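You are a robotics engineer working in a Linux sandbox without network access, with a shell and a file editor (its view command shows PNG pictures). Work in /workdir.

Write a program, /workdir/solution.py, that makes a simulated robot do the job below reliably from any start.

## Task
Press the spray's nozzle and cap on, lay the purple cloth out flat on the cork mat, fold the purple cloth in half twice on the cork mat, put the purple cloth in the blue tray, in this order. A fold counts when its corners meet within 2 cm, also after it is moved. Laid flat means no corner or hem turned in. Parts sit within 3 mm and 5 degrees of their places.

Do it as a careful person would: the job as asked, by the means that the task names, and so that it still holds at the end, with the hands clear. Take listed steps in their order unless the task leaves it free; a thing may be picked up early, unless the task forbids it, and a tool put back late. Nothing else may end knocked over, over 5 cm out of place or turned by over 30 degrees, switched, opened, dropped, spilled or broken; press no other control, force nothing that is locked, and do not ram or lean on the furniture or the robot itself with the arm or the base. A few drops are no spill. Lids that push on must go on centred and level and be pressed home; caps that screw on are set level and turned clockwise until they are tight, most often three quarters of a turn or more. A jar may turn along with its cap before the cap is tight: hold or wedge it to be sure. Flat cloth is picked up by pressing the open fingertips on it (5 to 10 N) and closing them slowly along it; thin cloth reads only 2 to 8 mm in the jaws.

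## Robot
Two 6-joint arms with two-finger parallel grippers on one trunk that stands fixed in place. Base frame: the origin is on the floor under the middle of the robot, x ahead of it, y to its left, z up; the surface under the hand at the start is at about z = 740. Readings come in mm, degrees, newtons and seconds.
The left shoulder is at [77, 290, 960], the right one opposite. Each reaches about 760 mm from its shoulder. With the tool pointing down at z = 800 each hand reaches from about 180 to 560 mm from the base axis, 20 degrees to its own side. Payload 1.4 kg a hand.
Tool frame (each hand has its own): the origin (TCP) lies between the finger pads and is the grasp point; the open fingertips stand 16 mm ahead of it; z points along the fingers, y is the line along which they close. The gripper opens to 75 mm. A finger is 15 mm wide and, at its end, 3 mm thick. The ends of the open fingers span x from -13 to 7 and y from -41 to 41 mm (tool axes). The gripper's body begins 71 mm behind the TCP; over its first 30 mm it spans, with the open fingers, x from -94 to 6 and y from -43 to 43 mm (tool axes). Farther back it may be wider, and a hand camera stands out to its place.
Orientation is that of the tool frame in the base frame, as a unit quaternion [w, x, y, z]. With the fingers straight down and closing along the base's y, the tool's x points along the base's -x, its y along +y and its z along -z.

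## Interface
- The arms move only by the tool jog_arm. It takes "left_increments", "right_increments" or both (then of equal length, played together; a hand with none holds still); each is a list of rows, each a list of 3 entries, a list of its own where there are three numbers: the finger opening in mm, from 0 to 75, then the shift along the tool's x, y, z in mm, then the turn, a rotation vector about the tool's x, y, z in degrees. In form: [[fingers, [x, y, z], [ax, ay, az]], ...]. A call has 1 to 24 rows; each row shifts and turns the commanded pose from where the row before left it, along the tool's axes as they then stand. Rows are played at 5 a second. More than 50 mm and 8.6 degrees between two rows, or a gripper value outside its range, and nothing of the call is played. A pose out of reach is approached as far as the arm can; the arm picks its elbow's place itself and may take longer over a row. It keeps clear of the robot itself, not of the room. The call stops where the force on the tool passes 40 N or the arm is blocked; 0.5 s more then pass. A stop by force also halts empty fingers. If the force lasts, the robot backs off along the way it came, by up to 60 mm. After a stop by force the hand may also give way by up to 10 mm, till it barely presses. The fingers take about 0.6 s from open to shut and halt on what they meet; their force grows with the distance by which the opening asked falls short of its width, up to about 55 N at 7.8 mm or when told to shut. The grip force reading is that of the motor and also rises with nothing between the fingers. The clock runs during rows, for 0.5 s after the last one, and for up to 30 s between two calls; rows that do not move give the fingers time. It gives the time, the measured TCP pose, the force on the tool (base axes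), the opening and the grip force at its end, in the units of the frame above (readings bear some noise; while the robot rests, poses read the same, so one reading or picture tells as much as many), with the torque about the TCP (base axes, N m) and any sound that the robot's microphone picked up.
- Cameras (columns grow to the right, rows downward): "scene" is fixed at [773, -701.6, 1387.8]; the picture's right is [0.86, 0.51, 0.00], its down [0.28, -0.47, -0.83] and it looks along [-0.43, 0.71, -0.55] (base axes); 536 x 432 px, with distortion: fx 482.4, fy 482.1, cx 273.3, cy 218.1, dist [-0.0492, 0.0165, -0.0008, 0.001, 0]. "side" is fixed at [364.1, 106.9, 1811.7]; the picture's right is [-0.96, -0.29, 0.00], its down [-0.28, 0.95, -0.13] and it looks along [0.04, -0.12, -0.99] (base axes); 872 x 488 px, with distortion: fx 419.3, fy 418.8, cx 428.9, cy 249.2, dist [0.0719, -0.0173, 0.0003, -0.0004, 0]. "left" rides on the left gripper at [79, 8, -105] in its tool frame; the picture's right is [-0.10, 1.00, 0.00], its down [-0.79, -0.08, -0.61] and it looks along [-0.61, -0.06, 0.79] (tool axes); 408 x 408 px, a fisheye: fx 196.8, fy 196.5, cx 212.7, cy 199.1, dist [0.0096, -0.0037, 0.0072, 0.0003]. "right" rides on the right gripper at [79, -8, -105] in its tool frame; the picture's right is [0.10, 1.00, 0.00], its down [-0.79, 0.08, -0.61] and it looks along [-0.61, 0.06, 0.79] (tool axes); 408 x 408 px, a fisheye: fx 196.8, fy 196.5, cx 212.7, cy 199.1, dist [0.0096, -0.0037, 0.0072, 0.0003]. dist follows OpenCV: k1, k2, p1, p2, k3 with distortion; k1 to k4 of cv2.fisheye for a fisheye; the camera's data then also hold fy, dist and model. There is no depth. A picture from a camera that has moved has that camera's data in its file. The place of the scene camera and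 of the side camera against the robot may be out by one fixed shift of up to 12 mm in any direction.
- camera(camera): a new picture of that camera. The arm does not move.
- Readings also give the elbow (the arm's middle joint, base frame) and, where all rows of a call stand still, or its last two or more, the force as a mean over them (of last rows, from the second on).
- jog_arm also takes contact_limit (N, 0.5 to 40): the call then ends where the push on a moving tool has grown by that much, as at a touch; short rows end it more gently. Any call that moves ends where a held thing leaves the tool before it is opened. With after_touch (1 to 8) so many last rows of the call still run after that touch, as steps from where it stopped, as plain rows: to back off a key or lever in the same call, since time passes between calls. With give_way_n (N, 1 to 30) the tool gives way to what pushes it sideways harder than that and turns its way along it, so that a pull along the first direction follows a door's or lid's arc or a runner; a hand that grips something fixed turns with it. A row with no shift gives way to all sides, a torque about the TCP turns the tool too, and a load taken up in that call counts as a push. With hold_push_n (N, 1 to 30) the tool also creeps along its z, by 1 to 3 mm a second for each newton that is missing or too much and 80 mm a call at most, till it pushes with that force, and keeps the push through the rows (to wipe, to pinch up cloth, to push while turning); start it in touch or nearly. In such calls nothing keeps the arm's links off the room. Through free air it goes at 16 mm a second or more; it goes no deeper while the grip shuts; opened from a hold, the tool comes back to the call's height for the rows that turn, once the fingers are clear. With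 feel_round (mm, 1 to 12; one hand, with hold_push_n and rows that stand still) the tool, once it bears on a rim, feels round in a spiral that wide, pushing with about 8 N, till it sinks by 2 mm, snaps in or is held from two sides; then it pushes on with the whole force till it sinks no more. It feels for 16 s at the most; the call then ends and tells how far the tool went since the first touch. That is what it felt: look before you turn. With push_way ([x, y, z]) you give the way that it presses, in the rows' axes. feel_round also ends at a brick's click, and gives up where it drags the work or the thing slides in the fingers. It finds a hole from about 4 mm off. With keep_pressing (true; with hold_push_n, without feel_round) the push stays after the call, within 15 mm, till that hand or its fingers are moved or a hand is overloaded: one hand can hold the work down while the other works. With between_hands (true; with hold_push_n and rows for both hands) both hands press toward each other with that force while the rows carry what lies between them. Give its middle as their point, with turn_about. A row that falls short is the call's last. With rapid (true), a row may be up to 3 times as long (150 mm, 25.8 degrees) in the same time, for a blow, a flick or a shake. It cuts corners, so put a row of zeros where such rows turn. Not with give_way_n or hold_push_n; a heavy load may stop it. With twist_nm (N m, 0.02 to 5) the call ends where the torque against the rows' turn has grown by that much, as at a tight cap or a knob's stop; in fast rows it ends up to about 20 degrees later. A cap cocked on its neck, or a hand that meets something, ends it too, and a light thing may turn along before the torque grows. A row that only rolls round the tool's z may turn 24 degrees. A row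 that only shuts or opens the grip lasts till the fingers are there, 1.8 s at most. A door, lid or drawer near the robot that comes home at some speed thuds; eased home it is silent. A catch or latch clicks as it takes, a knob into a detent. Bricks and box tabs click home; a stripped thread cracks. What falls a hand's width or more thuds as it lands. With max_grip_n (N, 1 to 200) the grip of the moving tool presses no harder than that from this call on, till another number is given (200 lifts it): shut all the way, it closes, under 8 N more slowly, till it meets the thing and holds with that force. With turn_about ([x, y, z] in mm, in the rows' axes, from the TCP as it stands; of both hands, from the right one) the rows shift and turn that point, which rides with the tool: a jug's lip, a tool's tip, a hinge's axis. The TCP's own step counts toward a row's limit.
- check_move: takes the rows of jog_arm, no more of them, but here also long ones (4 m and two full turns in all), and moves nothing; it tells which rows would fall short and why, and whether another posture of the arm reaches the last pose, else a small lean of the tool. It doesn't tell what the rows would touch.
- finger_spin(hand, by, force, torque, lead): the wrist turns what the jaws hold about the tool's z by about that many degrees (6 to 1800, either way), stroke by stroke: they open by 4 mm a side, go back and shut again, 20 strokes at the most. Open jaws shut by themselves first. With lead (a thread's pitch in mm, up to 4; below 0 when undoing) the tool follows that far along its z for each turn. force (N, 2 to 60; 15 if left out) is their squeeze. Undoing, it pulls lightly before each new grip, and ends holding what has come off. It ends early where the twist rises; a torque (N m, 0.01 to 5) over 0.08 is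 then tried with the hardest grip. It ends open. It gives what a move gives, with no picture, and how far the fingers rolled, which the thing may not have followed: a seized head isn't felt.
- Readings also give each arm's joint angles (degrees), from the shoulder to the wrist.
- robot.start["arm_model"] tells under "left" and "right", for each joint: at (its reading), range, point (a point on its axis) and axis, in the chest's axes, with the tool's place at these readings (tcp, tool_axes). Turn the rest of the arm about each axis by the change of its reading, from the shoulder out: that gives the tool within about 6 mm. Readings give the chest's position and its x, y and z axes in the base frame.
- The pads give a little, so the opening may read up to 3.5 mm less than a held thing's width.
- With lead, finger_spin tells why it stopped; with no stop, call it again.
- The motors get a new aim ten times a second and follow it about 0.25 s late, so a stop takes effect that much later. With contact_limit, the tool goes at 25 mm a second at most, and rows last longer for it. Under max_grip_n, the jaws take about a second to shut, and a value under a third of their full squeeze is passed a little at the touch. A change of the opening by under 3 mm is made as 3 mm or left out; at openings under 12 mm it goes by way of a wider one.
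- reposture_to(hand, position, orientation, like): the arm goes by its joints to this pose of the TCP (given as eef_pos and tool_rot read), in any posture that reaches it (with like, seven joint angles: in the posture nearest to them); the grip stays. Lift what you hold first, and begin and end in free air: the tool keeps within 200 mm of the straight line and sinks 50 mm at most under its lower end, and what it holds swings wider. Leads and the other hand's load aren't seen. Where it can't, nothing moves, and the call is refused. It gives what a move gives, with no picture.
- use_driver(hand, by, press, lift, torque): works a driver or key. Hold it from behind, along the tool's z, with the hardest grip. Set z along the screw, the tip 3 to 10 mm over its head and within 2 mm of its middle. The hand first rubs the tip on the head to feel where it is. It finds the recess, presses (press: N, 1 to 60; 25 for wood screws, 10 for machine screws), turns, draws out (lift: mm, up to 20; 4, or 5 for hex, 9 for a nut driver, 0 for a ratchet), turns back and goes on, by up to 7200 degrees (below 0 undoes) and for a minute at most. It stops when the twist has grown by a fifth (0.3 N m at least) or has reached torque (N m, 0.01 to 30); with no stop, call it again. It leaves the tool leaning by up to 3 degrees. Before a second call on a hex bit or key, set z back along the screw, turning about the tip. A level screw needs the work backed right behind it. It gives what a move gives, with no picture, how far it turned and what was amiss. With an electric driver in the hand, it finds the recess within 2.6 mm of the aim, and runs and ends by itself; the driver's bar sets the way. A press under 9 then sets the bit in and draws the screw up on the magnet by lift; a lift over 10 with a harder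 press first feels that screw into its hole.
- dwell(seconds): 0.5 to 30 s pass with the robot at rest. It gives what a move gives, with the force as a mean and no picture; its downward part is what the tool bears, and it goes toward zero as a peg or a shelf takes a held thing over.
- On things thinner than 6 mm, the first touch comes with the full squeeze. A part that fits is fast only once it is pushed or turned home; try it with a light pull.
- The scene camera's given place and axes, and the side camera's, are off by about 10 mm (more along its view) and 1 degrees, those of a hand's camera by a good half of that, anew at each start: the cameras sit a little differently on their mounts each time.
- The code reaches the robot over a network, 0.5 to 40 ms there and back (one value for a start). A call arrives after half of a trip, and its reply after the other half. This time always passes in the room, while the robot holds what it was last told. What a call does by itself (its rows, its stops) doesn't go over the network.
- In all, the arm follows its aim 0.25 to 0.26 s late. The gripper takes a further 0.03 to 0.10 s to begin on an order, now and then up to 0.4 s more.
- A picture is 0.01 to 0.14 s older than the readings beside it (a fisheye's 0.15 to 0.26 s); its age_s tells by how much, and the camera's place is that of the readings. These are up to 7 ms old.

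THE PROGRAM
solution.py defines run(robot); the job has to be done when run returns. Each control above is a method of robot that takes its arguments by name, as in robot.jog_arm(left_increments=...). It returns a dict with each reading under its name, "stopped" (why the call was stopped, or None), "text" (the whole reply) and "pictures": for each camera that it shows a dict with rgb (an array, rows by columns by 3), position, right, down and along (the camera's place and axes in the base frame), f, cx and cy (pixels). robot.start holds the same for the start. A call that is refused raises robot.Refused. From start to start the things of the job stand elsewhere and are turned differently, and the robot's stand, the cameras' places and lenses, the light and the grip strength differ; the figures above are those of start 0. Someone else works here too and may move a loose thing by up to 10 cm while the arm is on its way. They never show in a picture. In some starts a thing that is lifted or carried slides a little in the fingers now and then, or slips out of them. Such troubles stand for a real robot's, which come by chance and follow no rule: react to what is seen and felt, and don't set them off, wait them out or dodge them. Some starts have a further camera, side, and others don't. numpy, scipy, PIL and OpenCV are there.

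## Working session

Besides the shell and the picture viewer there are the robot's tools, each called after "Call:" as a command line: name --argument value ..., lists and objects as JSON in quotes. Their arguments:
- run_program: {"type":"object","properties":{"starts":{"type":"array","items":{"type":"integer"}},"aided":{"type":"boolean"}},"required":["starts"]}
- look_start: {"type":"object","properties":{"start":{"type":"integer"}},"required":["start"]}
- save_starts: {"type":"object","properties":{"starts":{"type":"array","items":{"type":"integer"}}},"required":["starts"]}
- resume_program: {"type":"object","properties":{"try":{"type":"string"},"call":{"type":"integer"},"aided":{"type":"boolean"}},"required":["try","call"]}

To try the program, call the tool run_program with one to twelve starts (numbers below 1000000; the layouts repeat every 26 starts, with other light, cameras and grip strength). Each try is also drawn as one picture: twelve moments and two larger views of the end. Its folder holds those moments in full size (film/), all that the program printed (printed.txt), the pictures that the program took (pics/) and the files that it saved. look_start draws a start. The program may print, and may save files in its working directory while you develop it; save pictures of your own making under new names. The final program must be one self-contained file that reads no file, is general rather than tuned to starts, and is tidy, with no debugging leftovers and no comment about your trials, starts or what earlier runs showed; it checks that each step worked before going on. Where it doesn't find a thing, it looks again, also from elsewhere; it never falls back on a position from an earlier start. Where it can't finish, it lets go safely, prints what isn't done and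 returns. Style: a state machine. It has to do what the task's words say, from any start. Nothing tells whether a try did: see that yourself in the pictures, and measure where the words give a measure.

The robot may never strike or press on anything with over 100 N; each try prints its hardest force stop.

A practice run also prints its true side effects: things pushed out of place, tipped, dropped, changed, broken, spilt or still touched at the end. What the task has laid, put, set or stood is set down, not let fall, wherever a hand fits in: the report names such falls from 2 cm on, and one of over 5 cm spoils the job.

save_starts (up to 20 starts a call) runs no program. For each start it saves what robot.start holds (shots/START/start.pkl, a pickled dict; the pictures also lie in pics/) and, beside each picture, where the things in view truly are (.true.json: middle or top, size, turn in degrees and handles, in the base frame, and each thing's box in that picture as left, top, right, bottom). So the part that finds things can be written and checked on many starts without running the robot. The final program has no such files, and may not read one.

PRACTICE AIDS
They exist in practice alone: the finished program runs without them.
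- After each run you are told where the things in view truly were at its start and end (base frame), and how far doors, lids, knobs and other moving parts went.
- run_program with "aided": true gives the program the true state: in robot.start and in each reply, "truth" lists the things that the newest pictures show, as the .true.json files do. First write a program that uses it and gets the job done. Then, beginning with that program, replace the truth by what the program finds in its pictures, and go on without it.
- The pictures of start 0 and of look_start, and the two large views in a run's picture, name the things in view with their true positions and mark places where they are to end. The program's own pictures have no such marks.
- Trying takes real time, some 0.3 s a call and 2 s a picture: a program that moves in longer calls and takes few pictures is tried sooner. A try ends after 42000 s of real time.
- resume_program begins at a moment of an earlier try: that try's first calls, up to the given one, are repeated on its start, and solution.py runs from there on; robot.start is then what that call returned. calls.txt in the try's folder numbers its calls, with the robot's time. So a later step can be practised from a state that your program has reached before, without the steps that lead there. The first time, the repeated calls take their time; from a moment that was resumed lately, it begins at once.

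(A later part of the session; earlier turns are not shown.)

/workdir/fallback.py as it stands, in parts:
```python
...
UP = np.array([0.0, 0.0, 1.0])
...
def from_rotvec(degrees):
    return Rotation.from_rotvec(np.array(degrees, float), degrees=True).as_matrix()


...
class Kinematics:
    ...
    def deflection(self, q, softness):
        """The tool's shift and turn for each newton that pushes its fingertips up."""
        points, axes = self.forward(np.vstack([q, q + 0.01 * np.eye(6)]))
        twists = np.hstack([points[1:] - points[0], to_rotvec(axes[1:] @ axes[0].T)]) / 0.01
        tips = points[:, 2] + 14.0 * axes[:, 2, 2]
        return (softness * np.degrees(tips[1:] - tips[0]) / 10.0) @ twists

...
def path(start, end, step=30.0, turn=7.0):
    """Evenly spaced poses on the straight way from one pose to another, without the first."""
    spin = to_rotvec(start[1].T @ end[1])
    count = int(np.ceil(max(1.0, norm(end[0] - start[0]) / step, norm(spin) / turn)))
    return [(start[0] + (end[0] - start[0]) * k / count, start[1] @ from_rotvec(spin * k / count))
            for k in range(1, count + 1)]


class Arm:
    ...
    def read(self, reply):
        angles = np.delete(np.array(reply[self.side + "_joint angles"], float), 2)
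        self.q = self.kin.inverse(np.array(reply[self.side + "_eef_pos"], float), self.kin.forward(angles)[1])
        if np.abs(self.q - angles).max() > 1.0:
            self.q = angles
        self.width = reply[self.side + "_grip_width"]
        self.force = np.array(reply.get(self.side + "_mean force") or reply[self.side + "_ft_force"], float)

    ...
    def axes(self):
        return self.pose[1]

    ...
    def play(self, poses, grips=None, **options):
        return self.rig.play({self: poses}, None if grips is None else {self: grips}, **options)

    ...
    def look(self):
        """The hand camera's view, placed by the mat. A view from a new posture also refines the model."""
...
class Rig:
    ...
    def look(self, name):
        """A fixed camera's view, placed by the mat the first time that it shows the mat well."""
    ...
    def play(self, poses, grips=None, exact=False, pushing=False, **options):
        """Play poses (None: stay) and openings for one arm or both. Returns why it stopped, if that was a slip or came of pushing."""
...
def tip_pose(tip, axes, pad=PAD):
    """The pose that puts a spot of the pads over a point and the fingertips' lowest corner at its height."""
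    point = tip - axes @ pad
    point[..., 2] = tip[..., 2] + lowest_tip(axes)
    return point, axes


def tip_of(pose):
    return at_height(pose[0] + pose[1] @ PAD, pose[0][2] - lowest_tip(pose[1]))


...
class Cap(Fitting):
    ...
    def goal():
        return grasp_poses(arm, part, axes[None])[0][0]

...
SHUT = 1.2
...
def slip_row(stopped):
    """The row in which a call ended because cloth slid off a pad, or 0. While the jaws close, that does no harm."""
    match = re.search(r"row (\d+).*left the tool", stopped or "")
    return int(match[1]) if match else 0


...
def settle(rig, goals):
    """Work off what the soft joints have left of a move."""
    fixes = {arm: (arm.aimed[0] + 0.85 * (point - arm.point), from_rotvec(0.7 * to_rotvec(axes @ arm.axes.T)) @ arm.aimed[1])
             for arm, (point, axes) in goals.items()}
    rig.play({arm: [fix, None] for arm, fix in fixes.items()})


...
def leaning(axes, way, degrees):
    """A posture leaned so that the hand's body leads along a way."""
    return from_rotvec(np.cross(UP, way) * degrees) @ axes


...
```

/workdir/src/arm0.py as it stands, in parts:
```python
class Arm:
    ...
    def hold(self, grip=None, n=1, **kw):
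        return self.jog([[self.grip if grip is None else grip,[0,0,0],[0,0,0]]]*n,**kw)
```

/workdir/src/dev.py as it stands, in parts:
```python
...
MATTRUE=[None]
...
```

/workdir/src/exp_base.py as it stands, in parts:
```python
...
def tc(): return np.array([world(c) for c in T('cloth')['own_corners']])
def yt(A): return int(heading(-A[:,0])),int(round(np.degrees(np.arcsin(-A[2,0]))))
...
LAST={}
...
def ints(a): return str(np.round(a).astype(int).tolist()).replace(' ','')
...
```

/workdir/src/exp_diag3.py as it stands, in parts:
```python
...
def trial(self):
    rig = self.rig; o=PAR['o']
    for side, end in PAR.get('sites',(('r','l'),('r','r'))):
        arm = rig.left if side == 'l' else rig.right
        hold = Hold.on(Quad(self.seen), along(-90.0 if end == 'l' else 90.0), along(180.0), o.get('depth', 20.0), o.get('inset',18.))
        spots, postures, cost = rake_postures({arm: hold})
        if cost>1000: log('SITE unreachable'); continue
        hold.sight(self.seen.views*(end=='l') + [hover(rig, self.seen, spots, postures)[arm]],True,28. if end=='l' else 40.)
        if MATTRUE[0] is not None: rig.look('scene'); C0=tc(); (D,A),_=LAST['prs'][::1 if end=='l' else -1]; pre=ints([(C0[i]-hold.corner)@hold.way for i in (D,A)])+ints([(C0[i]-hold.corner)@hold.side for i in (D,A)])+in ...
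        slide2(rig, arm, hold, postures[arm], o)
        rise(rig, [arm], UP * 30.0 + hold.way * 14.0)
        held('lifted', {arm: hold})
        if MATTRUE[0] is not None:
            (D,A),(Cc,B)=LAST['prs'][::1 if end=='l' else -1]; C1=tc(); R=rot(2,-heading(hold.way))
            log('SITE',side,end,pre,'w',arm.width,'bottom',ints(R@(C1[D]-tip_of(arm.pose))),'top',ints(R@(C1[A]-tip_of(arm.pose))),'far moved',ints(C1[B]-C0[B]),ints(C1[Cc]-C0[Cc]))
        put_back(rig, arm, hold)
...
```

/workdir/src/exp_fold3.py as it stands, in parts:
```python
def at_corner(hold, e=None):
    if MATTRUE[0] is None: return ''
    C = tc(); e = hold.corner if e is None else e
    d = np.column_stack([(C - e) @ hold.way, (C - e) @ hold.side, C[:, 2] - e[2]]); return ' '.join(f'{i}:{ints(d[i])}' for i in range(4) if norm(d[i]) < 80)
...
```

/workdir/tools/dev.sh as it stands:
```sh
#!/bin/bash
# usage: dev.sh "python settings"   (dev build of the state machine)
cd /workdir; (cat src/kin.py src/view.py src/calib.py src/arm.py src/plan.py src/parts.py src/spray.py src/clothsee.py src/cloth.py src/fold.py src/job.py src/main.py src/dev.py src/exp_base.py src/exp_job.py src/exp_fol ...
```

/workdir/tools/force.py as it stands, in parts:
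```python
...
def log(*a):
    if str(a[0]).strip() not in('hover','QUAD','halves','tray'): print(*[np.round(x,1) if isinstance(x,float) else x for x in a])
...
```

```bash
cd /workdir; grep -n "def play" -A48 src/arm.py | sed -n '1,200p' | grep -A48 "def play(self, plans\|def play(self, poses" | tail -52 | cut -c1-170
```

```text
104-                give = self.kin.deflection(self.q, self.LINK_GIVE + self.MOTOR_GIVE)
105-                give *= -min(3.0, 4.0 / give[2])
106-            lean = to_rotvec(axes @ self.axes.T) - self.kin.deflection(self.q, self.LINK_GIVE)[3:] * push
107-            lean *= 0.25 * (norm(lean) > 1.5)
108-            aside = at_height(goal - point, 0.0) * (0.8 if push else 0.45)
109-            aimed = self.aimed
110-            stopped = self.play([(aimed[0] + give[:3] + aside, from_rotvec(give[3:] + lean) @ aimed[1]), None, None], exact=True, pushing=True)
111-            recent = self.unloaded[-8:] or [self.force[2]]
112-            push = self.force[2] - np.median(recent)
113-            if push < np.clip(np.ptp(recent) + 1.5, 3.0, 6.0):
114-                self.unloaded.append(self.force[2])
115-                push = 0.0
116-            point = self.point + self.kin.deflection(self.q, self.LINK_GIVE)[:3] * push
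117-            peak, snapped = max(peak, push), "snap" in str(self.rig.reply.get("heard"))
118-            log('      sink', round(push, 1), point - goal, self.force, snapped)
119-            if snapped or stopped or push > most or peak > max(push + 6.0, 9.0) or point[2] < goal[2] + 0.4:
120-                break
121-            if push and norm((point - goal)[:2]) > 7.0:
122-                break
123-        return push, point[2], snapped
124-
125-    def fingers(self, opening, rows=1, **options):
126-        openings = np.linspace(min(self.width, OPEN), opening, rows + 1)[1:]
127-        return self.play([None] * rows, openings, **options)
128-
129-    def glimpse(self):
130-        """The hand camera's view, placed by the arm's model alone: best for seeing things against the hand."""
131-        self.play([None] * 2)
--
169:    def play(self, poses, grips=None, exact=False, pushing=False, **options):
170-        """Play poses (None: stay) and openings for one arm or both. Returns why it stopped, if that was a slip or came of pushing."""
171-        grips = grips or {}
172-        count = max(len(p) for p in poses.values())
173-        plans = {}
174-        for arm, way in poses.items():
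175-            openings = list(grips.get(arm, [arm.grip]))
176-            plans[arm] = arm.rows(list(way) + [None] * (count - len(way)), openings + openings[-1:] * count)
177-        for first in range(0, count, 24):
178-            rows = {arm.side + "_increments": plan[0][first:first + 24] for arm, plan in plans.items()}
179-            self.reply = self.robot.jog_arm(**rows, **options)
180-            for arm in self.arms:
181-                arm.read(self.reply)
182-            for arm, (played, aims) in plans.items():
183-                last = min(first + 24, count) - 1
184-                arm.grip, arm.aim = played[last][0], aims[last]
185-                arm.resync(bool(self.reply["stopped"]) or "hold_push_n" in options, exact)
186-            stopped = self.reply["stopped"]
187-            if stopped and not pushing and "left the tool" not in stopped:
188-                raise Failed(stopped)
189-            if stopped:
190-                return stopped
191-        return None
```

```bash
cd /workdir; cat >> src/exp_diag3.py <<'E'

def roll_up(rig, arm, hold, posture, o):
    way, push, dip, d = hold.way, o.get('push',14.), o.get('dip',2.2), hold.depth
    def pose(opening, lean, ahead, height):
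        turn = leaning(np.eye(3), way, lean)
        return tip_pose(hold.pin + way * ahead + UP * height - turn @ way * opening / 2.0, turn @ posture)
    def command(goal, force):
        give = arm.kin.deflection(arm.q, arm.LINK_GIVE + arm.MOTOR_GIVE) * -force
        return goal[0] + aim - hov[0] + give[:3], from_rotvec(give[3:]) @ aim_axes @ hov[1].T @ goal[1]
    flat=lambda w: -np.degrees(dip/w)
    first = d + 10.
    hov = pose(first, flat(first), 0., 14.0)
    rig.play({arm: path(arm.aimed, hov, 15.0) + [None]}, {arm: [first]})
    for _ in range(2): settle(rig, {arm: hov})
    aim, aim_axes = arm.aimed
    L=o.get('lead',3.); w=d-o.get('over',2.); up=lambda w,h: np.degrees(np.arcsin((h-2.)/w)); e=d-20.
    parts=[[(first,flat(first),0.,h,s) for h,s in zip([7.]+[2.]*5,(0,0,.5,1,1,1))]+[(x,flat(x),a*L,2.,1.) for x,a in zip((w+8,w+4,w,w),(.5,1,1,1))],
      [(x,up(x,h),a*L,2.,s) for x,h,a,s in ((w,3,.4,.8),(w-3,6,0,.7),(w-3,8.5,0,.7),(w-6,11,0,.7),(w-6,12,0,.7))],
      [(x,up(x,h),0.,hp,s) for x,h,hp,s in ((e+8,12,2,.7),(e+4,9,2,.7),(e,5.5,2,.6),(e,3.5,3,.2),(e,2,5,0))],
      [(x,0.,x-e+1.,hp,0.) for x,hp in zip(list(np.linspace(e,SHUT,5)[1:])+[SHUT]*3,(5,5,4,4,4,4,4))]]
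    text=[]
    for rows in parts:
        cmds = [command(pose(*row[:4]), row[4]*push) for row in rows]; a=0
        while a<len(rows): a+=slip_row(rig.play({arm: cmds[a:]}, {arm: [row[0] for row in rows[a:]]}, exact=True, max_grip_n=200.0)) or 99
        tip = tip_of(arm.pose); y = arm.axes[:, 1] * np.sign(arm.axes[:, 1] @ way)
        r, p = (tip + s * y * arm.width / 2 - hold.corner for s in (-1, 1))
        t=''
        if o.get('pics') and MATTRUE[0] is not None: rig.look('scene'); t=at_corner(hold)
        text.append(f'w{arm.width:.0f} f{r@way:.0f},{r[2]:.0f} pin{p@way:.0f},{p@hold.side:.0f},{p[2]:.0f} F{arm.force[2]:.0f} {t}')
    log('    steps',yt(posture),' | '.join(text))
slide2=roll_up
E
echo "NOSPRAY=1;TMAX=2000;NOREC=1;FORCE='trial';PAR['o']=dict(depth=36.,inset=14.,pics=1)" > /tmp/fl; EXTRA=src/exp_diag3.py tools/dev.sh "$(cat /tmp/fl)";  timeout 100 tools/py tools/force.py 0,1 trial stripy 2>&1 | grep -v "corner\|put\|lifted" | cut -c1-200
```

```text
===== 0 [438. -20. 743.]
    steps (0, 30) w34 f13,-18 pin47,26,-15 F0  | w28 f14,1 pin41,22,-9 F0  | w16 f20,5 pin36,14,5 F0  | w2 f20,4 pin23,14,4 F0 
    steps (0, 12) w34 f0,-8 pin34,22,-6 F0  | w28 f7,7 pin33,19,-3 F0  | w16 f20,5 pin36,14,5 F0  | w2 f20,4 pin23,14,4 F0 
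>> trial -> None cpu 0.7
===== 1 [538. -70. 743.]
    steps (0, 35) w34 f13,-22 pin47,30,-19 F0  | w28 f15,-1 pin41,25,-11 F0  | w16 f20,5 pin36,14,5 F0  | w2 f20,4 pin23,14,4 F0 
    steps (0, 10) w34 f2,-10 pin36,21,-8 F0  | w28 f8,5 pin34,19,-5 F0  | w16 f20,5 pin36,14,5 F0  | w2 f20,4 pin23,14,4 F0 
>> trial -> None cpu 0.7
```

Call:
resume_program --try "116_start37" --call 208 --aided true

```text
start 37: the program ran to its end; ended at 340 s after 50 calls; force stops 0; side effects: none; picture: runs/132_start37/film.png
truly, at the start (base frame, mm): screen spray bottle middle [593.0, -276.0, 797.0], turned 165.0 degrees; black spray nozzle middle [410.0, -289.0, 748.0], turned -45.0 degrees; teal spray cap middle [365.0, -291.0, 753.0], turned 80.0 degrees; purple cloth middle [426.0, 292.0, 759.0], its own corners [[509.0, 292.0, 741.0], [466.0, 216.0, 741.0], [358.0, 305.0, 741.0], [449.0, 390.0, 741.0]], 27% lying open; cork mat top [488.0, -20.0, 743.0], turned -90.0 degrees; blue tray top [683.0, 310.0, 744.0], turned -90.0 degrees; new display middle [441.0, -406.0, 755.0], turned -90.0 degrees; cracked display middle [508.0, -557.0, 775.0], turned -90.0 degrees; blue keypad cover middle [508.0, -583.0, 777.0], turned -90.0 degrees; small parts board middle [513.0, -406.0, 746.0], turned -90.0 degrees
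truly, at the end (base frame, mm): screen spray bottle middle [593.0, -276.0, 797.0], turned 165.0 degrees; black spray nozzle middle [410.0, -289.0, 748.0], turned -45.0 degrees; teal spray cap middle [365.0, -291.0, 753.0], turned 80.0 degrees; purple cloth middle [427.0, 17.0, 747.0], its own corners [[501.0, 157.0, 750.0], [496.0, -109.0, 755.0], [483.0, -118.0, 765.0], [492.0, 158.0, 744.0]], 48% lying open; cork mat top [488.0, -20.0, 743.0], turned -90.0 degrees; blue tray top [683.0, 310.0, 744.0], turned -90.0 degrees; new display middle [441.0, -406.0, 755.0], turned -90.0 degrees; small parts board middle [513.0, -406.0, 746.0], turned -90.0 degrees
```

```bash
cd /workdir; for r in 132; do grep -hE "VARIANT|steps|SITE|FAILED|Error" runs/${r}_*/dev.txt | cut -c7-330; done
```

```text
    steps (2, 38) w34 f-2,-5 pin33,15,-3 F18 0:[-7,2,3] 3:[-5,8,1] | w27 f8,9 pin33,14,-1 F15 0:[4,2,18] 3:[6,9,15] | w15 f17,3 pin32,11,3 F1 0:[16,-2,13] 3:[22,8,12] | w3 f20,3 pin23,10,3 F2 0:[20,-4,12] 3:[21,8,14]
SITE r l [0,-1][7,1][1,2] w 3.0 bottom [-2,0,8] top [-3,11,6] far moved [11,19,0] [3,9,3]
    steps (2, 12) w33 f1,-2 pin34,18,-0 F16 1:[2,4,2] 2:[3,12,9] | w27 f8,11 pin33,16,1 F9 1:[12,5,16] 2:[15,16,16] | w16 f16,4 pin32,16,4 F3 1:[21,10,11] 2:[22,14,5] | w5 f20,6 pin25,15,6 F8 1:[26,6,15] 2:[25,14,7]
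SITE r r [1,3][10,0][5,1] w 2.8 bottom [-1,0,0] top [0,-8,8] far moved [0,1,-1] [0,1,-1]
```

```bash
cd /workdir; grep -n "def deflection" -B1 -A8 src/kin.py; grep -n "_GIVE" src/{arm,calib,spray,cloth,plan}.py | cut -c1-170
```

```text
120-
121:    def deflection(self, q, softness):
122-        """The tool's shift and turn for each newton that pushes its fingertips up."""
123-        points, axes = self.forward(np.vstack([q, q + 0.01 * np.eye(6)]))
124-        twists = np.hstack([points[1:] - points[0], to_rotvec(axes[1:] @ axes[0].T)]) / 0.01
125-        tips = points[:, 2] + 14.0 * axes[:, 2, 2]
126-        return (softness * np.degrees(tips[1:] - tips[0]) / 10.0) @ twists
127-
128-    def load(self, q):
129-        """Rough gravity torque (N m) on the three pitch joints and the wrist's yaw joint."""
src/arm.py:23:    LINK_GIVE = vec(0.04, 0.04, 0.05, 0.5, 0.7, 0.7)
src/arm.py:24:    MOTOR_GIVE = vec(0.15, 0.125, 0.125, 1.8, 2.2, 2.5)
src/arm.py:104:                give = self.kin.deflection(self.q, self.LINK_GIVE + self.MOTOR_GIVE)
src/arm.py:106:            lean = to_rotvec(axes @ self.axes.T) - self.kin.deflection(self.q, self.LINK_GIVE)[3:] * push
src/arm.py:116:            point = self.point + self.kin.deflection(self.q, self.LINK_GIVE)[:3] * push
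```

```bash
cd /workdir; python3 - <<'E'
s=open('src/kin.py').read()
s=s.replace('''    def deflection(self, q, softness):
        """The tool's shift and turn for each newton that pushes its fingertips up."""''','''    def deflection(self, q, softness, force=UP):
        """The tool's shift and turn under a force on its fingertips."""''')
s=s.replace("tips = points[:, 2] + 14.0 * axes[:, 2, 2]","tips = (points + 14.0 * axes[:, :, 2]) @ force")
open('src/kin.py','w').write(s)
s=open('src/exp_diag3.py').read()
a=s.index('def roll_up')
s=s[:a]+'''def roll_up(rig, arm, hold, posture, o):
    way, push, dip, d = hold.way, o.get('push',14.), o.get('dip',2.2), hold.depth
    def pose(opening, lean, ahead, height):
        turn = leaning(np.eye(3), way, lean)
        return tip_pose(hold.pin + way * ahead + UP * height - turn @ way * opening / 2.0, turn @ posture)
    def command(goal, force, shove):
        give = arm.kin.deflection(arm.q, arm.LINK_GIVE + arm.MOTOR_GIVE, way * shove - UP * force)
        return goal[0] + aim - hov[0] + give[:3], from_rotvec(give[3:]) @ aim_axes @ hov[1].T @ goal[1]
    flat=lambda w: -np.degrees(dip/w)
    first = d + 10.
    hov = pose(first, flat(first), 0., 14.0)
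    rig.play({arm: path(arm.aimed, hov, 15.0) + [None]}, {arm: [first]})
    for _ in range(2): settle(rig, {arm: hov})
    aim, aim_axes = arm.aimed
    L=o.get('shove',6.); w=d-o.get('over',2.); up=lambda w,h: np.degrees(np.arcsin((h-2.)/w)); e=d-20.
    log('    give/N',arm.kin.deflection(arm.q, arm.LINK_GIVE + arm.MOTOR_GIVE, way).round(2).tolist(),ints(aim-hov[0]))
    parts=[[(first,flat(first),0.,h,s,0) for h,s in zip([7.]+[2.]*5,(0,0,.5,1,1,1))],[(x,flat(x),0,2.,1.,a) for x,a in zip((first,w+8,w+4,w,w),(.6,1,1,1,1))],
      [(x,up(x,h),0,2.,s,a) for x,h,a,s in ((w,3,.6,.8),(w-3,6,.3,.7),(w-3,8.5,.3,.7),(w-6,11,.3,.7),(w-6,12,.3,.7))],
      [(x,up(x,h),0.,hp,s,a) for x,h,hp,s,a in ((e+8,12,2,.7,.3),(e+4,9,2,.7,.3),(e,5.5,2,.6,.2),(e,3.5,3,.2,0),(e,2,5,0,0))],
      [(x,0.,x-e+1.,hp,0.,0.) for x,hp in zip(list(np.linspace(e,SHUT,5)[1:])+[SHUT]*3,(5,5,4,4,4,4,4))]]
    text=[]
    for rows in parts:
        cmds = [command(pose(*row[:4]), row[4]*push, row[5]*L) for row in rows]; a=0
        while a<len(rows): a+=slip_row(rig.play({arm: cmds[a:]}, {arm: [row[0] for row in rows[a:]]}, exact=True, max_grip_n=200.0)) or 99
        tip = tip_of(arm.pose); y = arm.axes[:, 1] * np.sign(arm.axes[:, 1] @ way)
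        r, p = (tip + s * y * arm.width / 2 - hold.corner for s in (-1, 1))
        t=''
        if o.get('pics') and MATTRUE[0] is not None:
            rig.look('scene'); t=at_corner(hold)+' B'+ints((tc()-LAST['C0'])[LAST['B']][:2])
        text.append(f'w{arm.width:.0f} f{r@way:.0f},{r[2]:.0f} pin{p@way:.0f},{p@hold.side:.0f},{p[2]:.0f} F{arm.force[2]:.0f} {t}')
    log('    steps',yt(posture),' | '.join(text))
slide2=roll_up
'''
s=s.replace("(D,A),_=LAST['prs'][::1 if end=='l' else -1];","(D,A),(_,LAST['B'])=LAST['prs'][::1 if end=='l' else -1]; LAST['C0']=C0;")
s=s.replace("'far moved'","'tip',ints(R@(tip_of(arm.pose)-hold.corner)),'far moved'")
open('src/exp_diag3.py','w').write(s)
E
echo "NOSPRAY=1;TMAX=2000;NOREC=1;FORCE='trial';PAR['sites']=[('r','l')];PAR['o']=dict(depth=36.,inset=14.,pics=1,shove=6.)" > /tmp/fl; EXTRA=src/exp_diag3.py tools/dev.sh "$(cat /tmp/fl)";  timeout 100 tools/py tools/force.py 0 trial stripy 2>&1 | grep -v "corner\|put\|lifted" | cut -c1-200
```

```text
===== 0 [438. -20. 743.]
    give/N [0.01, -2.95, -0.56, -0.69, 0.05, -0.04] [0,0,0]
    steps (0, 30) w46 f-2,-18 pin44,26,-15 F0  | w34 f28,-20 pin62,26,-15 F0  | w28 f18,1 pin45,22,-9 F0  | w16 f20,5 pin36,14,5 F0  | w2 f20,4 pin23,14,4 F0 
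>> trial -> None cpu 0.4
```

Call:
resume_program --try "116_start37" --call 208 --aided true

```text
start 37: the program ran to its end; ended at 318 s after 30 calls; force stops 0; side effects: none; picture: runs/133_start37/film.png
truly, at the start (base frame, mm): screen spray bottle middle [593.0, -276.0, 797.0], turned 165.0 degrees; black spray nozzle middle [410.0, -289.0, 748.0], turned -45.0 degrees; teal spray cap middle [365.0, -291.0, 753.0], turned 80.0 degrees; purple cloth middle [426.0, 292.0, 759.0], its own corners [[509.0, 292.0, 741.0], [466.0, 216.0, 741.0], [358.0, 305.0, 741.0], [449.0, 390.0, 741.0]], 27% lying open; cork mat top [488.0, -20.0, 743.0], turned -90.0 degrees; blue tray top [683.0, 310.0, 744.0], turned -90.0 degrees; new display middle [441.0, -406.0, 755.0], turned -90.0 degrees; cracked display middle [508.0, -557.0, 775.0], turned -90.0 degrees; blue keypad cover middle [508.0, -583.0, 777.0], turned -90.0 degrees; small parts board middle [513.0, -406.0, 746.0], turned -90.0 degrees
truly, at the end (base frame, mm): screen spray bottle middle [593.0, -276.0, 797.0], turned 165.0 degrees; black spray nozzle middle [410.0, -289.0, 748.0], turned -45.0 degrees; teal spray cap middle [365.0, -291.0, 753.0], turned 80.0 degrees; purple cloth middle [422.0, 8.0, 746.0], its own corners [[488.0, 131.0, 746.0], [491.0, -138.0, 745.0], [485.0, -134.0, 746.0], [486.0, 154.0, 744.0]], 50% lying open; cork mat top [488.0, -20.0, 743.0], turned -90.0 degrees; blue tray top [683.0, 310.0, 744.0], turned -90.0 degrees; blue tray middle [683.0, 310.0, 755.0], turned -90.0 degrees
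```

```bash
cd /workdir; for r in 133; do grep -hE "VARIANT|steps|SITE|FAILED|Error|give/" runs/${r}_*/dev.txt | cut -c7-400; done
```

```text
    give/N [0.3, -2.92, -0.74, -0.67, 0.01, -0.15] [4,0,0]
    steps (2, 38) w46 f-6,-5 pin40,16,-2 F17 0:[0,0,3] 3:[0,6,1] B[0,0] | w34 f1,-6 pin35,15,-4 F17 0:[-5,2,2] 3:[-3,7,1] B[4,5] | w26 f17,7 pin42,14,-1 F17 0:[10,0,14] 3:[7,4,1] B[4,5] | w15 f20,5 pin35,11,4 F0 0:[13,-2,10] 3:[-5,-3,1] B[4,6] | w2 f20,7 pin22,8,7 F5 0:[18,-3,4] 3:[-5,-3,1] B[4,6]
SITE r l [0,-1][6,0][1,2] w 2.1 bottom [-41,12,-30] top [-3,11,-6] tip [36,-8,31] far moved [4,6,1] [0,2,1]
```

```bash
cd /workdir; python3 - <<'E'
s=open('src/exp_diag3.py').read()
a=s.index('def roll_up')
s=s[:a]+'''def roll_up(rig, arm, hold, posture, o):
    way, push, dip, d = hold.way, o.get('push',10.), o.get('dip',3.2), hold.depth
    def pose(opening, lean, ahead, height):
        turn = leaning(np.eye(3), way, lean)
        return tip_pose(hold.pin + way * ahead + UP * height - turn @ way * opening / 2.0, turn @ posture)
    def command(goal, force, shove):
        give = arm.kin.deflection(arm.q, arm.LINK_GIVE + arm.MOTOR_GIVE, way * shove - UP * force)
        return goal[0] + aim - hov[0] + give[:3], from_rotvec(give[3:]) @ aim_axes @ hov[1].T @ goal[1]
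    text=[]
    def play(rows):
        cmds = [command(pose(*row[:4]), *row[4:]) for row in rows]; a=0
        while a<len(rows): a+=slip_row(rig.play({arm: cmds[a:]}, {arm: [row[0] for row in rows[a:]]}, exact=True, max_grip_n=200.0)) or 99
        tip = tip_of(arm.pose); y = arm.axes[:, 1] * np.sign(arm.axes[:, 1] @ way)
        r, p = (tip + s * y * arm.width / 2 - hold.corner for s in (-1, 1))
        t=''
        if o.get('pics') and MATTRUE[0] is not None:
            rig.look('scene'); t=at_corner(hold)+' B'+ints((tc()-LAST['C0'])[LAST['B']][:2])
        text.append(f'w{arm.width:.0f} f{r@way:.0f},{r[2]:.1f} pin{p@way:.0f},{p@hold.side:.0f},{p[2]:.1f} F{arm.force[2]:.0f} {t}')
        return r@way
    w=d-o.get('over',2.); flat=-np.degrees(dip/w); light=o.get('light',5.)
    hov = pose(w, flat, -11., 15.0)
    rig.play({arm: path(arm.aimed, hov, 15.0) + [None]}, {arm: [w]})
    for _ in range(2): settle(rig, {arm: hov})
    aim, aim_axes = arm.aimed
    up=lambda w,h: np.degrees(np.arcsin((h-2.)/w)); e=d-20.; shove=o.get('shove',3.)
    x=play([(w,flat,-11.,h,s*light,0) for h,s in ((8.,0),(dip,0),(dip,1),(dip,1))]+[(w,flat,a,dip,light,shove*s) for a,s in ((-8,.5),(-4,1),(0,1),(0,1))])
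    for _ in range(3):
        if x>0.5: break
        shove+=1.5; x=play([(w,flat,0,dip,light,shove)]*2)
    play([(w,flat,0,dip,light,0),(w,flat*.6,0,2.,push,0)]+[(x,up(x,h),0,2.,push,0) for x,h in ((w-3,1.5),(w-3,4),(w-3,6.5),(w-6,9),(w-6,11),(w-6,12))])
    play([(x,up(x,h),0.,hp,s*push,0) for x,h,hp,s in ((e+8,12,2,1),(e+4,9,2,1),(e,5.5,2,.8),(e,3.5,3,.3),(e,2,5,0))])
    play([(x,0.,x-e+1.,hp,0.,0.) for x,hp in zip(list(np.linspace(e,SHUT,5)[1:])+[SHUT]*3,(5,5,4,4,4,4,4))])
    log('    steps',yt(posture),' | '.join(text))
slide2=roll_up
'''
open('src/exp_diag3.py','w').write(s)
E
echo "NOSPRAY=1;TMAX=2000;NOREC=1;FORCE='trial';PAR['o']=dict(depth=36.,inset=14.,pics=1)" > /tmp/fl; EXTRA=src/exp_diag3.py tools/dev.sh "$(cat /tmp/fl)";  timeout 100 tools/py tools/force.py 0 trial stripy 2>&1 | grep -v "corner\|put\|lifted" | cut -c1-200
cat > tools/last.sh <<'E'
#!/bin/bash
cd /workdir; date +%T; for d in $(ls -d runs/* | tail -${1:-1}); do grep -hE "${2:-VARIANT|steps|SITE|FAILED|Error}" $d/dev.txt | cut -c7-${3:-420}; done
E
chmod +x tools/last.sh
```

```text
===== 0 [438. -20. 743.]
    steps (0, 30) w34 f14,-8.2 pin47,18,-3.5 F0  | w28 f13,0.3 pin40,22,-9.4 F0  | w16 f20,5.0 pin36,14,5.0 F0  | w2 f20,4.0 pin23,14,4.0 F0 
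    steps (0, 12) w34 f7,-2.0 pin41,16,1.9 F0  | w28 f5,6.6 pin31,20,-3.9 F0  | w16 f20,5.0 pin36,14,5.0 F0  | w2 f20,4.0 pin23,14,4.0 F0 
>> trial -> None cpu 0.7
```

Call:
resume_program --try "116_start37" --call 208 --aided true

```text
start 37: the program ran to its end; ended at 350 s after 61 calls; force stops 0; side effects: none; picture: runs/134_start37/film.png
truly, at the start (base frame, mm): screen spray bottle middle [593.0, -276.0, 797.0], turned 165.0 degrees; black spray nozzle middle [410.0, -289.0, 748.0], turned -45.0 degrees; teal spray cap middle [365.0, -291.0, 753.0], turned 80.0 degrees; purple cloth middle [426.0, 292.0, 759.0], its own corners [[509.0, 292.0, 741.0], [466.0, 216.0, 741.0], [358.0, 305.0, 741.0], [449.0, 390.0, 741.0]], 27% lying open; cork mat top [488.0, -20.0, 743.0], turned -90.0 degrees; blue tray top [683.0, 310.0, 744.0], turned -90.0 degrees; new display middle [441.0, -406.0, 755.0], turned -90.0 degrees; cracked display middle [508.0, -557.0, 775.0], turned -90.0 degrees; blue keypad cover middle [508.0, -583.0, 777.0], turned -90.0 degrees; small parts board middle [513.0, -406.0, 746.0], turned -90.0 degrees
truly, at the end (base frame, mm): screen spray bottle middle [593.0, -276.0, 797.0], turned 165.0 degrees; black spray nozzle middle [410.0, -289.0, 748.0], turned -45.0 degrees; teal spray cap middle [365.0, -291.0, 753.0], turned 80.0 degrees; purple cloth middle [422.0, 9.0, 746.0], its own corners [[500.0, 156.0, 746.0], [487.0, -139.0, 744.0], [485.0, -132.0, 744.0], [491.0, 156.0, 744.0]], 50% lying open; cork mat top [488.0, -20.0, 743.0], turned -90.0 degrees; blue tray top [683.0, 310.0, 744.0], turned -90.0 degrees; new display middle [441.0, -406.0, 755.0], turned -90.0 degrees; small parts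 board middle [513.0, -406.0, 746.0], turned -90.0 degrees; cracked display middle [508.0, -557.0, 775.0], turned -90.0 degrees
```

```bash
/workdir/tools/last.sh
```

```text
22:51:20
    steps (2, 38) w34 f-2,-2.5 pin33,22,0.5 F11 0:[0,0,3] 3:[1,7,1] B[0,0] | w34 f-1,-2.7 pin34,22,0.1 F10 0:[0,0,3] 3:[1,7,1] B[0,0] | w34 f0,-3.2 pin35,22,-0.2 F12 0:[1,1,3] 3:[1,7,1] B[0,0] | w34 f1,-3.4 pin35,21,-0.4 F12 0:[1,1,3] 3:[1,7,1] B[0,0] | w28 f8,10.0 pin33,17,-0.0 F13 0:[2,-8,5] 3:[1,1,3] B[0,-1] | w16 f11,9.5 pin26,9,8.6 F0 0:[-6,-18,3] 3:[-6,-9,1] B[0,3] | w0 f20,7.7 pin20,11,7.7 F0 0:[-6,-18,3
SITE r l [1,0][7,0][1,2] w 0.0 bottom [-40,20,-34] top [-39,29,-32] tip [34,-11,35] far moved [0,3,0] [-1,2,0]
    steps (2, 12) w34 f-5,-0.5 pin29,17,1.9 F7 1:[1,1,3] 2:[7,4,3] B[0,0] | w34 f-4,-0.5 pin30,17,2.0 F8 1:[1,1,3] 2:[8,4,3] B[0,0] | w34 f-2,-0.3 pin32,17,2.4 F8 1:[3,0,4] 2:[10,4,3] B[0,0] | w34 f-1,-0.1 pin33,17,2.4 F8 1:[4,0,4] 2:[11,4,3] B[0,0] | w27 f5,11.5 pin30,17,1.3 F10 1:[3,1,6] 2:[10,4,5] B[0,0] | w15 f13,4.0 pin28,16,3.5 F2 1:[1,1,1] 2:[9,3,1] B[0,0] | w0 f23,3.4 pin23,15,3.4 F3 1:[4,1,1] 2:[11,3,1
SITE r r [7,0][3,1][2,1] w 0.0 bottom [-28,-12,-28] top [-35,-14,-28] tip [37,14,29] far moved [0,0,0] [0,0,0]
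```

```bash
cd /workdir; python3 - <<'E'
s=open('src/exp_diag3.py').read()
a=s.index("    w=d-o.get('over',2.); flat=")
s=s[:a]+'''    flat=lambda w: -np.degrees(dip/w); up=lambda w,h: np.degrees(np.arcsin((h-2.)/w))
    w=d-o.get('over',4.); first=d+8.; drag=o.get('drag',7.); sh=o.get('shove',2.5); e=d-20.
    hov = pose(first, flat(first), 0., 14.0)
    rig.play({arm: path(arm.aimed, hov, 15.0) + [None]}, {arm: [first]})
    for _ in range(2): settle(rig, {arm: hov})
    aim, aim_axes = arm.aimed
    play([(first,flat(first),a*drag,h,f,s*sh) for a,h,f,s in ((0,7.,0,0),(0,2.,0,0),(0,2.,5,0),(.5,2.,5,.5),(1,2.,5,1),(1,2.,push,1),(1,2.,push,1))])
    play([(x,flat(x),drag,2.,push,sh) for x in list(np.linspace(first,w,4)[1:])+[w]])
    play([(x,up(x,h),drag,2.,push,s*sh) for x,h,s in ((w,2.5,.3),(w-3,5,0),(w-3,8,0),(w-6,10.5,0),(w-6,12,0))])
    play([(x,up(x,h),drag,hp,s*push,0) for x,h,hp,s in ((w-9,12,2,1),(w-12,10,2,1),(w-15,7,2,1),(w-18,4,2,.7),(w-18,2,3,.3)])
    play([(x,0.,drag+(x-w+18)*.8,3.,0.,0.) for x in list(np.linspace(w-18,SHUT,5)[1:])+[SHUT]*3])
    log('    steps',yt(posture),' | '.join(text))
slide2=roll_up
'''
s=s.replace("o.get('push',10.), o.get('dip',3.2)","o.get('push',11.), o.get('dip',2.2)")
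open('src/exp_diag3.py','w').write(s)
E
echo "NOSPRAY=1;TMAX=2000;NOREC=1;FORCE='trial';PAR['o']=dict(depth=38.,inset=14.,pics=1,over=5.)" > /tmp/fl; EXTRA=src/exp_diag3.py tools/dev.sh "$(cat /tmp/fl)";  timeout 100 tools/py tools/force.py 0 trial stripy 2>&1 | grep -v "corner\|put\|lifted" | cut -c1-200
```

```text
Traceback (most recent call last):
  File "/workdir/tools/force.py", line 2, in <module>
    exec(open('/workdir/tools/fake.py').read())
    ~~~~^^^^^^^^^^^^^^^^^^^^^^^^^^^^^^^^^^^^^^^
  File "<string>", line 2, in <module>
  File "<string>", line 3, in <module>
  File "<string>", line 2821
    play([(x,up(x,h),drag,hp,s*push,0) for x,h,hp,s in ((w-9,12,2,1),(w-12,10,2,1),(w-15,7,2,1),(w-18,4,2,.7),(w-18,2,3,.3)])
                                                                                                                           ^
SyntaxError: closing parenthesis ']' does not match opening parenthesis '('  File "solution.py", line 2821
    play([(x,up(x,h),drag,hp,s*push,0) for x,h,hp,s in ((w-9,12,2,1),(w-12,10,2,1),(w-15,7,2,1),(w-18,4,2,.7),(w-18,2,3,.3)])
                                                                                                                           ^
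SyntaxError: closing parenthesis ']' does not match opening parenthesis '('
```

Call:
resume_program --try "116_start37" --call 208 --aided true

```text
start 37: the program crashed; ended at 290 s after 0 calls; force stops 0; side effects: none; picture: runs/135_start37/film.png
truly, at the start (base frame, mm): screen spray bottle middle [593.0, -276.0, 797.0], turned 165.0 degrees; black spray nozzle middle [410.0, -289.0, 748.0], turned -45.0 degrees; teal spray cap middle [365.0, -291.0, 753.0], turned 80.0 degrees; purple cloth middle [426.0, 292.0, 759.0], its own corners [[509.0, 292.0, 741.0], [466.0, 216.0, 741.0], [358.0, 305.0, 741.0], [449.0, 390.0, 741.0]], 27% lying open; cork mat top [488.0, -20.0, 743.0], turned -90.0 degrees; blue tray top [683.0, 310.0, 744.0], turned -90.0 degrees; new display middle [441.0, -406.0, 755.0], turned -90.0 degrees; cracked display middle [508.0, -557.0, 775.0], turned -90.0 degrees; blue keypad cover middle [508.0, -583.0, 777.0], turned -90.0 degrees; small parts board middle [513.0, -406.0, 746.0], turned -90.0 degrees
truly, at the end (base frame, mm): screen spray bottle middle [593.0, -276.0, 797.0], turned 165.0 degrees; black spray nozzle middle [410.0, -289.0, 748.0], turned -45.0 degrees; teal spray cap middle [365.0, -291.0, 753.0], turned 80.0 degrees; purple cloth middle [413.0, 0.0, 746.0], its own corners [[482.0, 150.0, 745.0], [487.0, -144.0, 744.0], [485.0, -136.0, 745.0], [476.0, 149.0, 744.0]], 50% lying open; cork mat top [488.0, -20.0, 743.0], turned -90.0 degrees; blue tray top [683.0, 310.0, 744.0], turned -90.0 degrees; new display middle [441.0, -406.0, 755.0], turned -90.0 degrees; small parts board middle [513.0, -406.0, 746.0], turned -90.0 degrees; blue tray middle [683.0, 310.0, 755.0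], turned -90.0 degrees
Traceback (most recent call last):
  File "solution.py", line 2821
    play([(x,up(x,h),drag,hp,s*push,0) for x,h,hp,s in ((w-9,12,2,1),(w-12,10,2,1),(w-15,7,2,1),(w-18,4,2,.7),(w-18,2,3,.3)])
                                                                                                                           ^
SyntaxError: closing parenthesis ']' does not match opening parenthesis '('
```

```bash
/workdir/tools/last.sh
```

```text
22:51:54grep: runs/135_start37/dev.txt: No such file or directory
```

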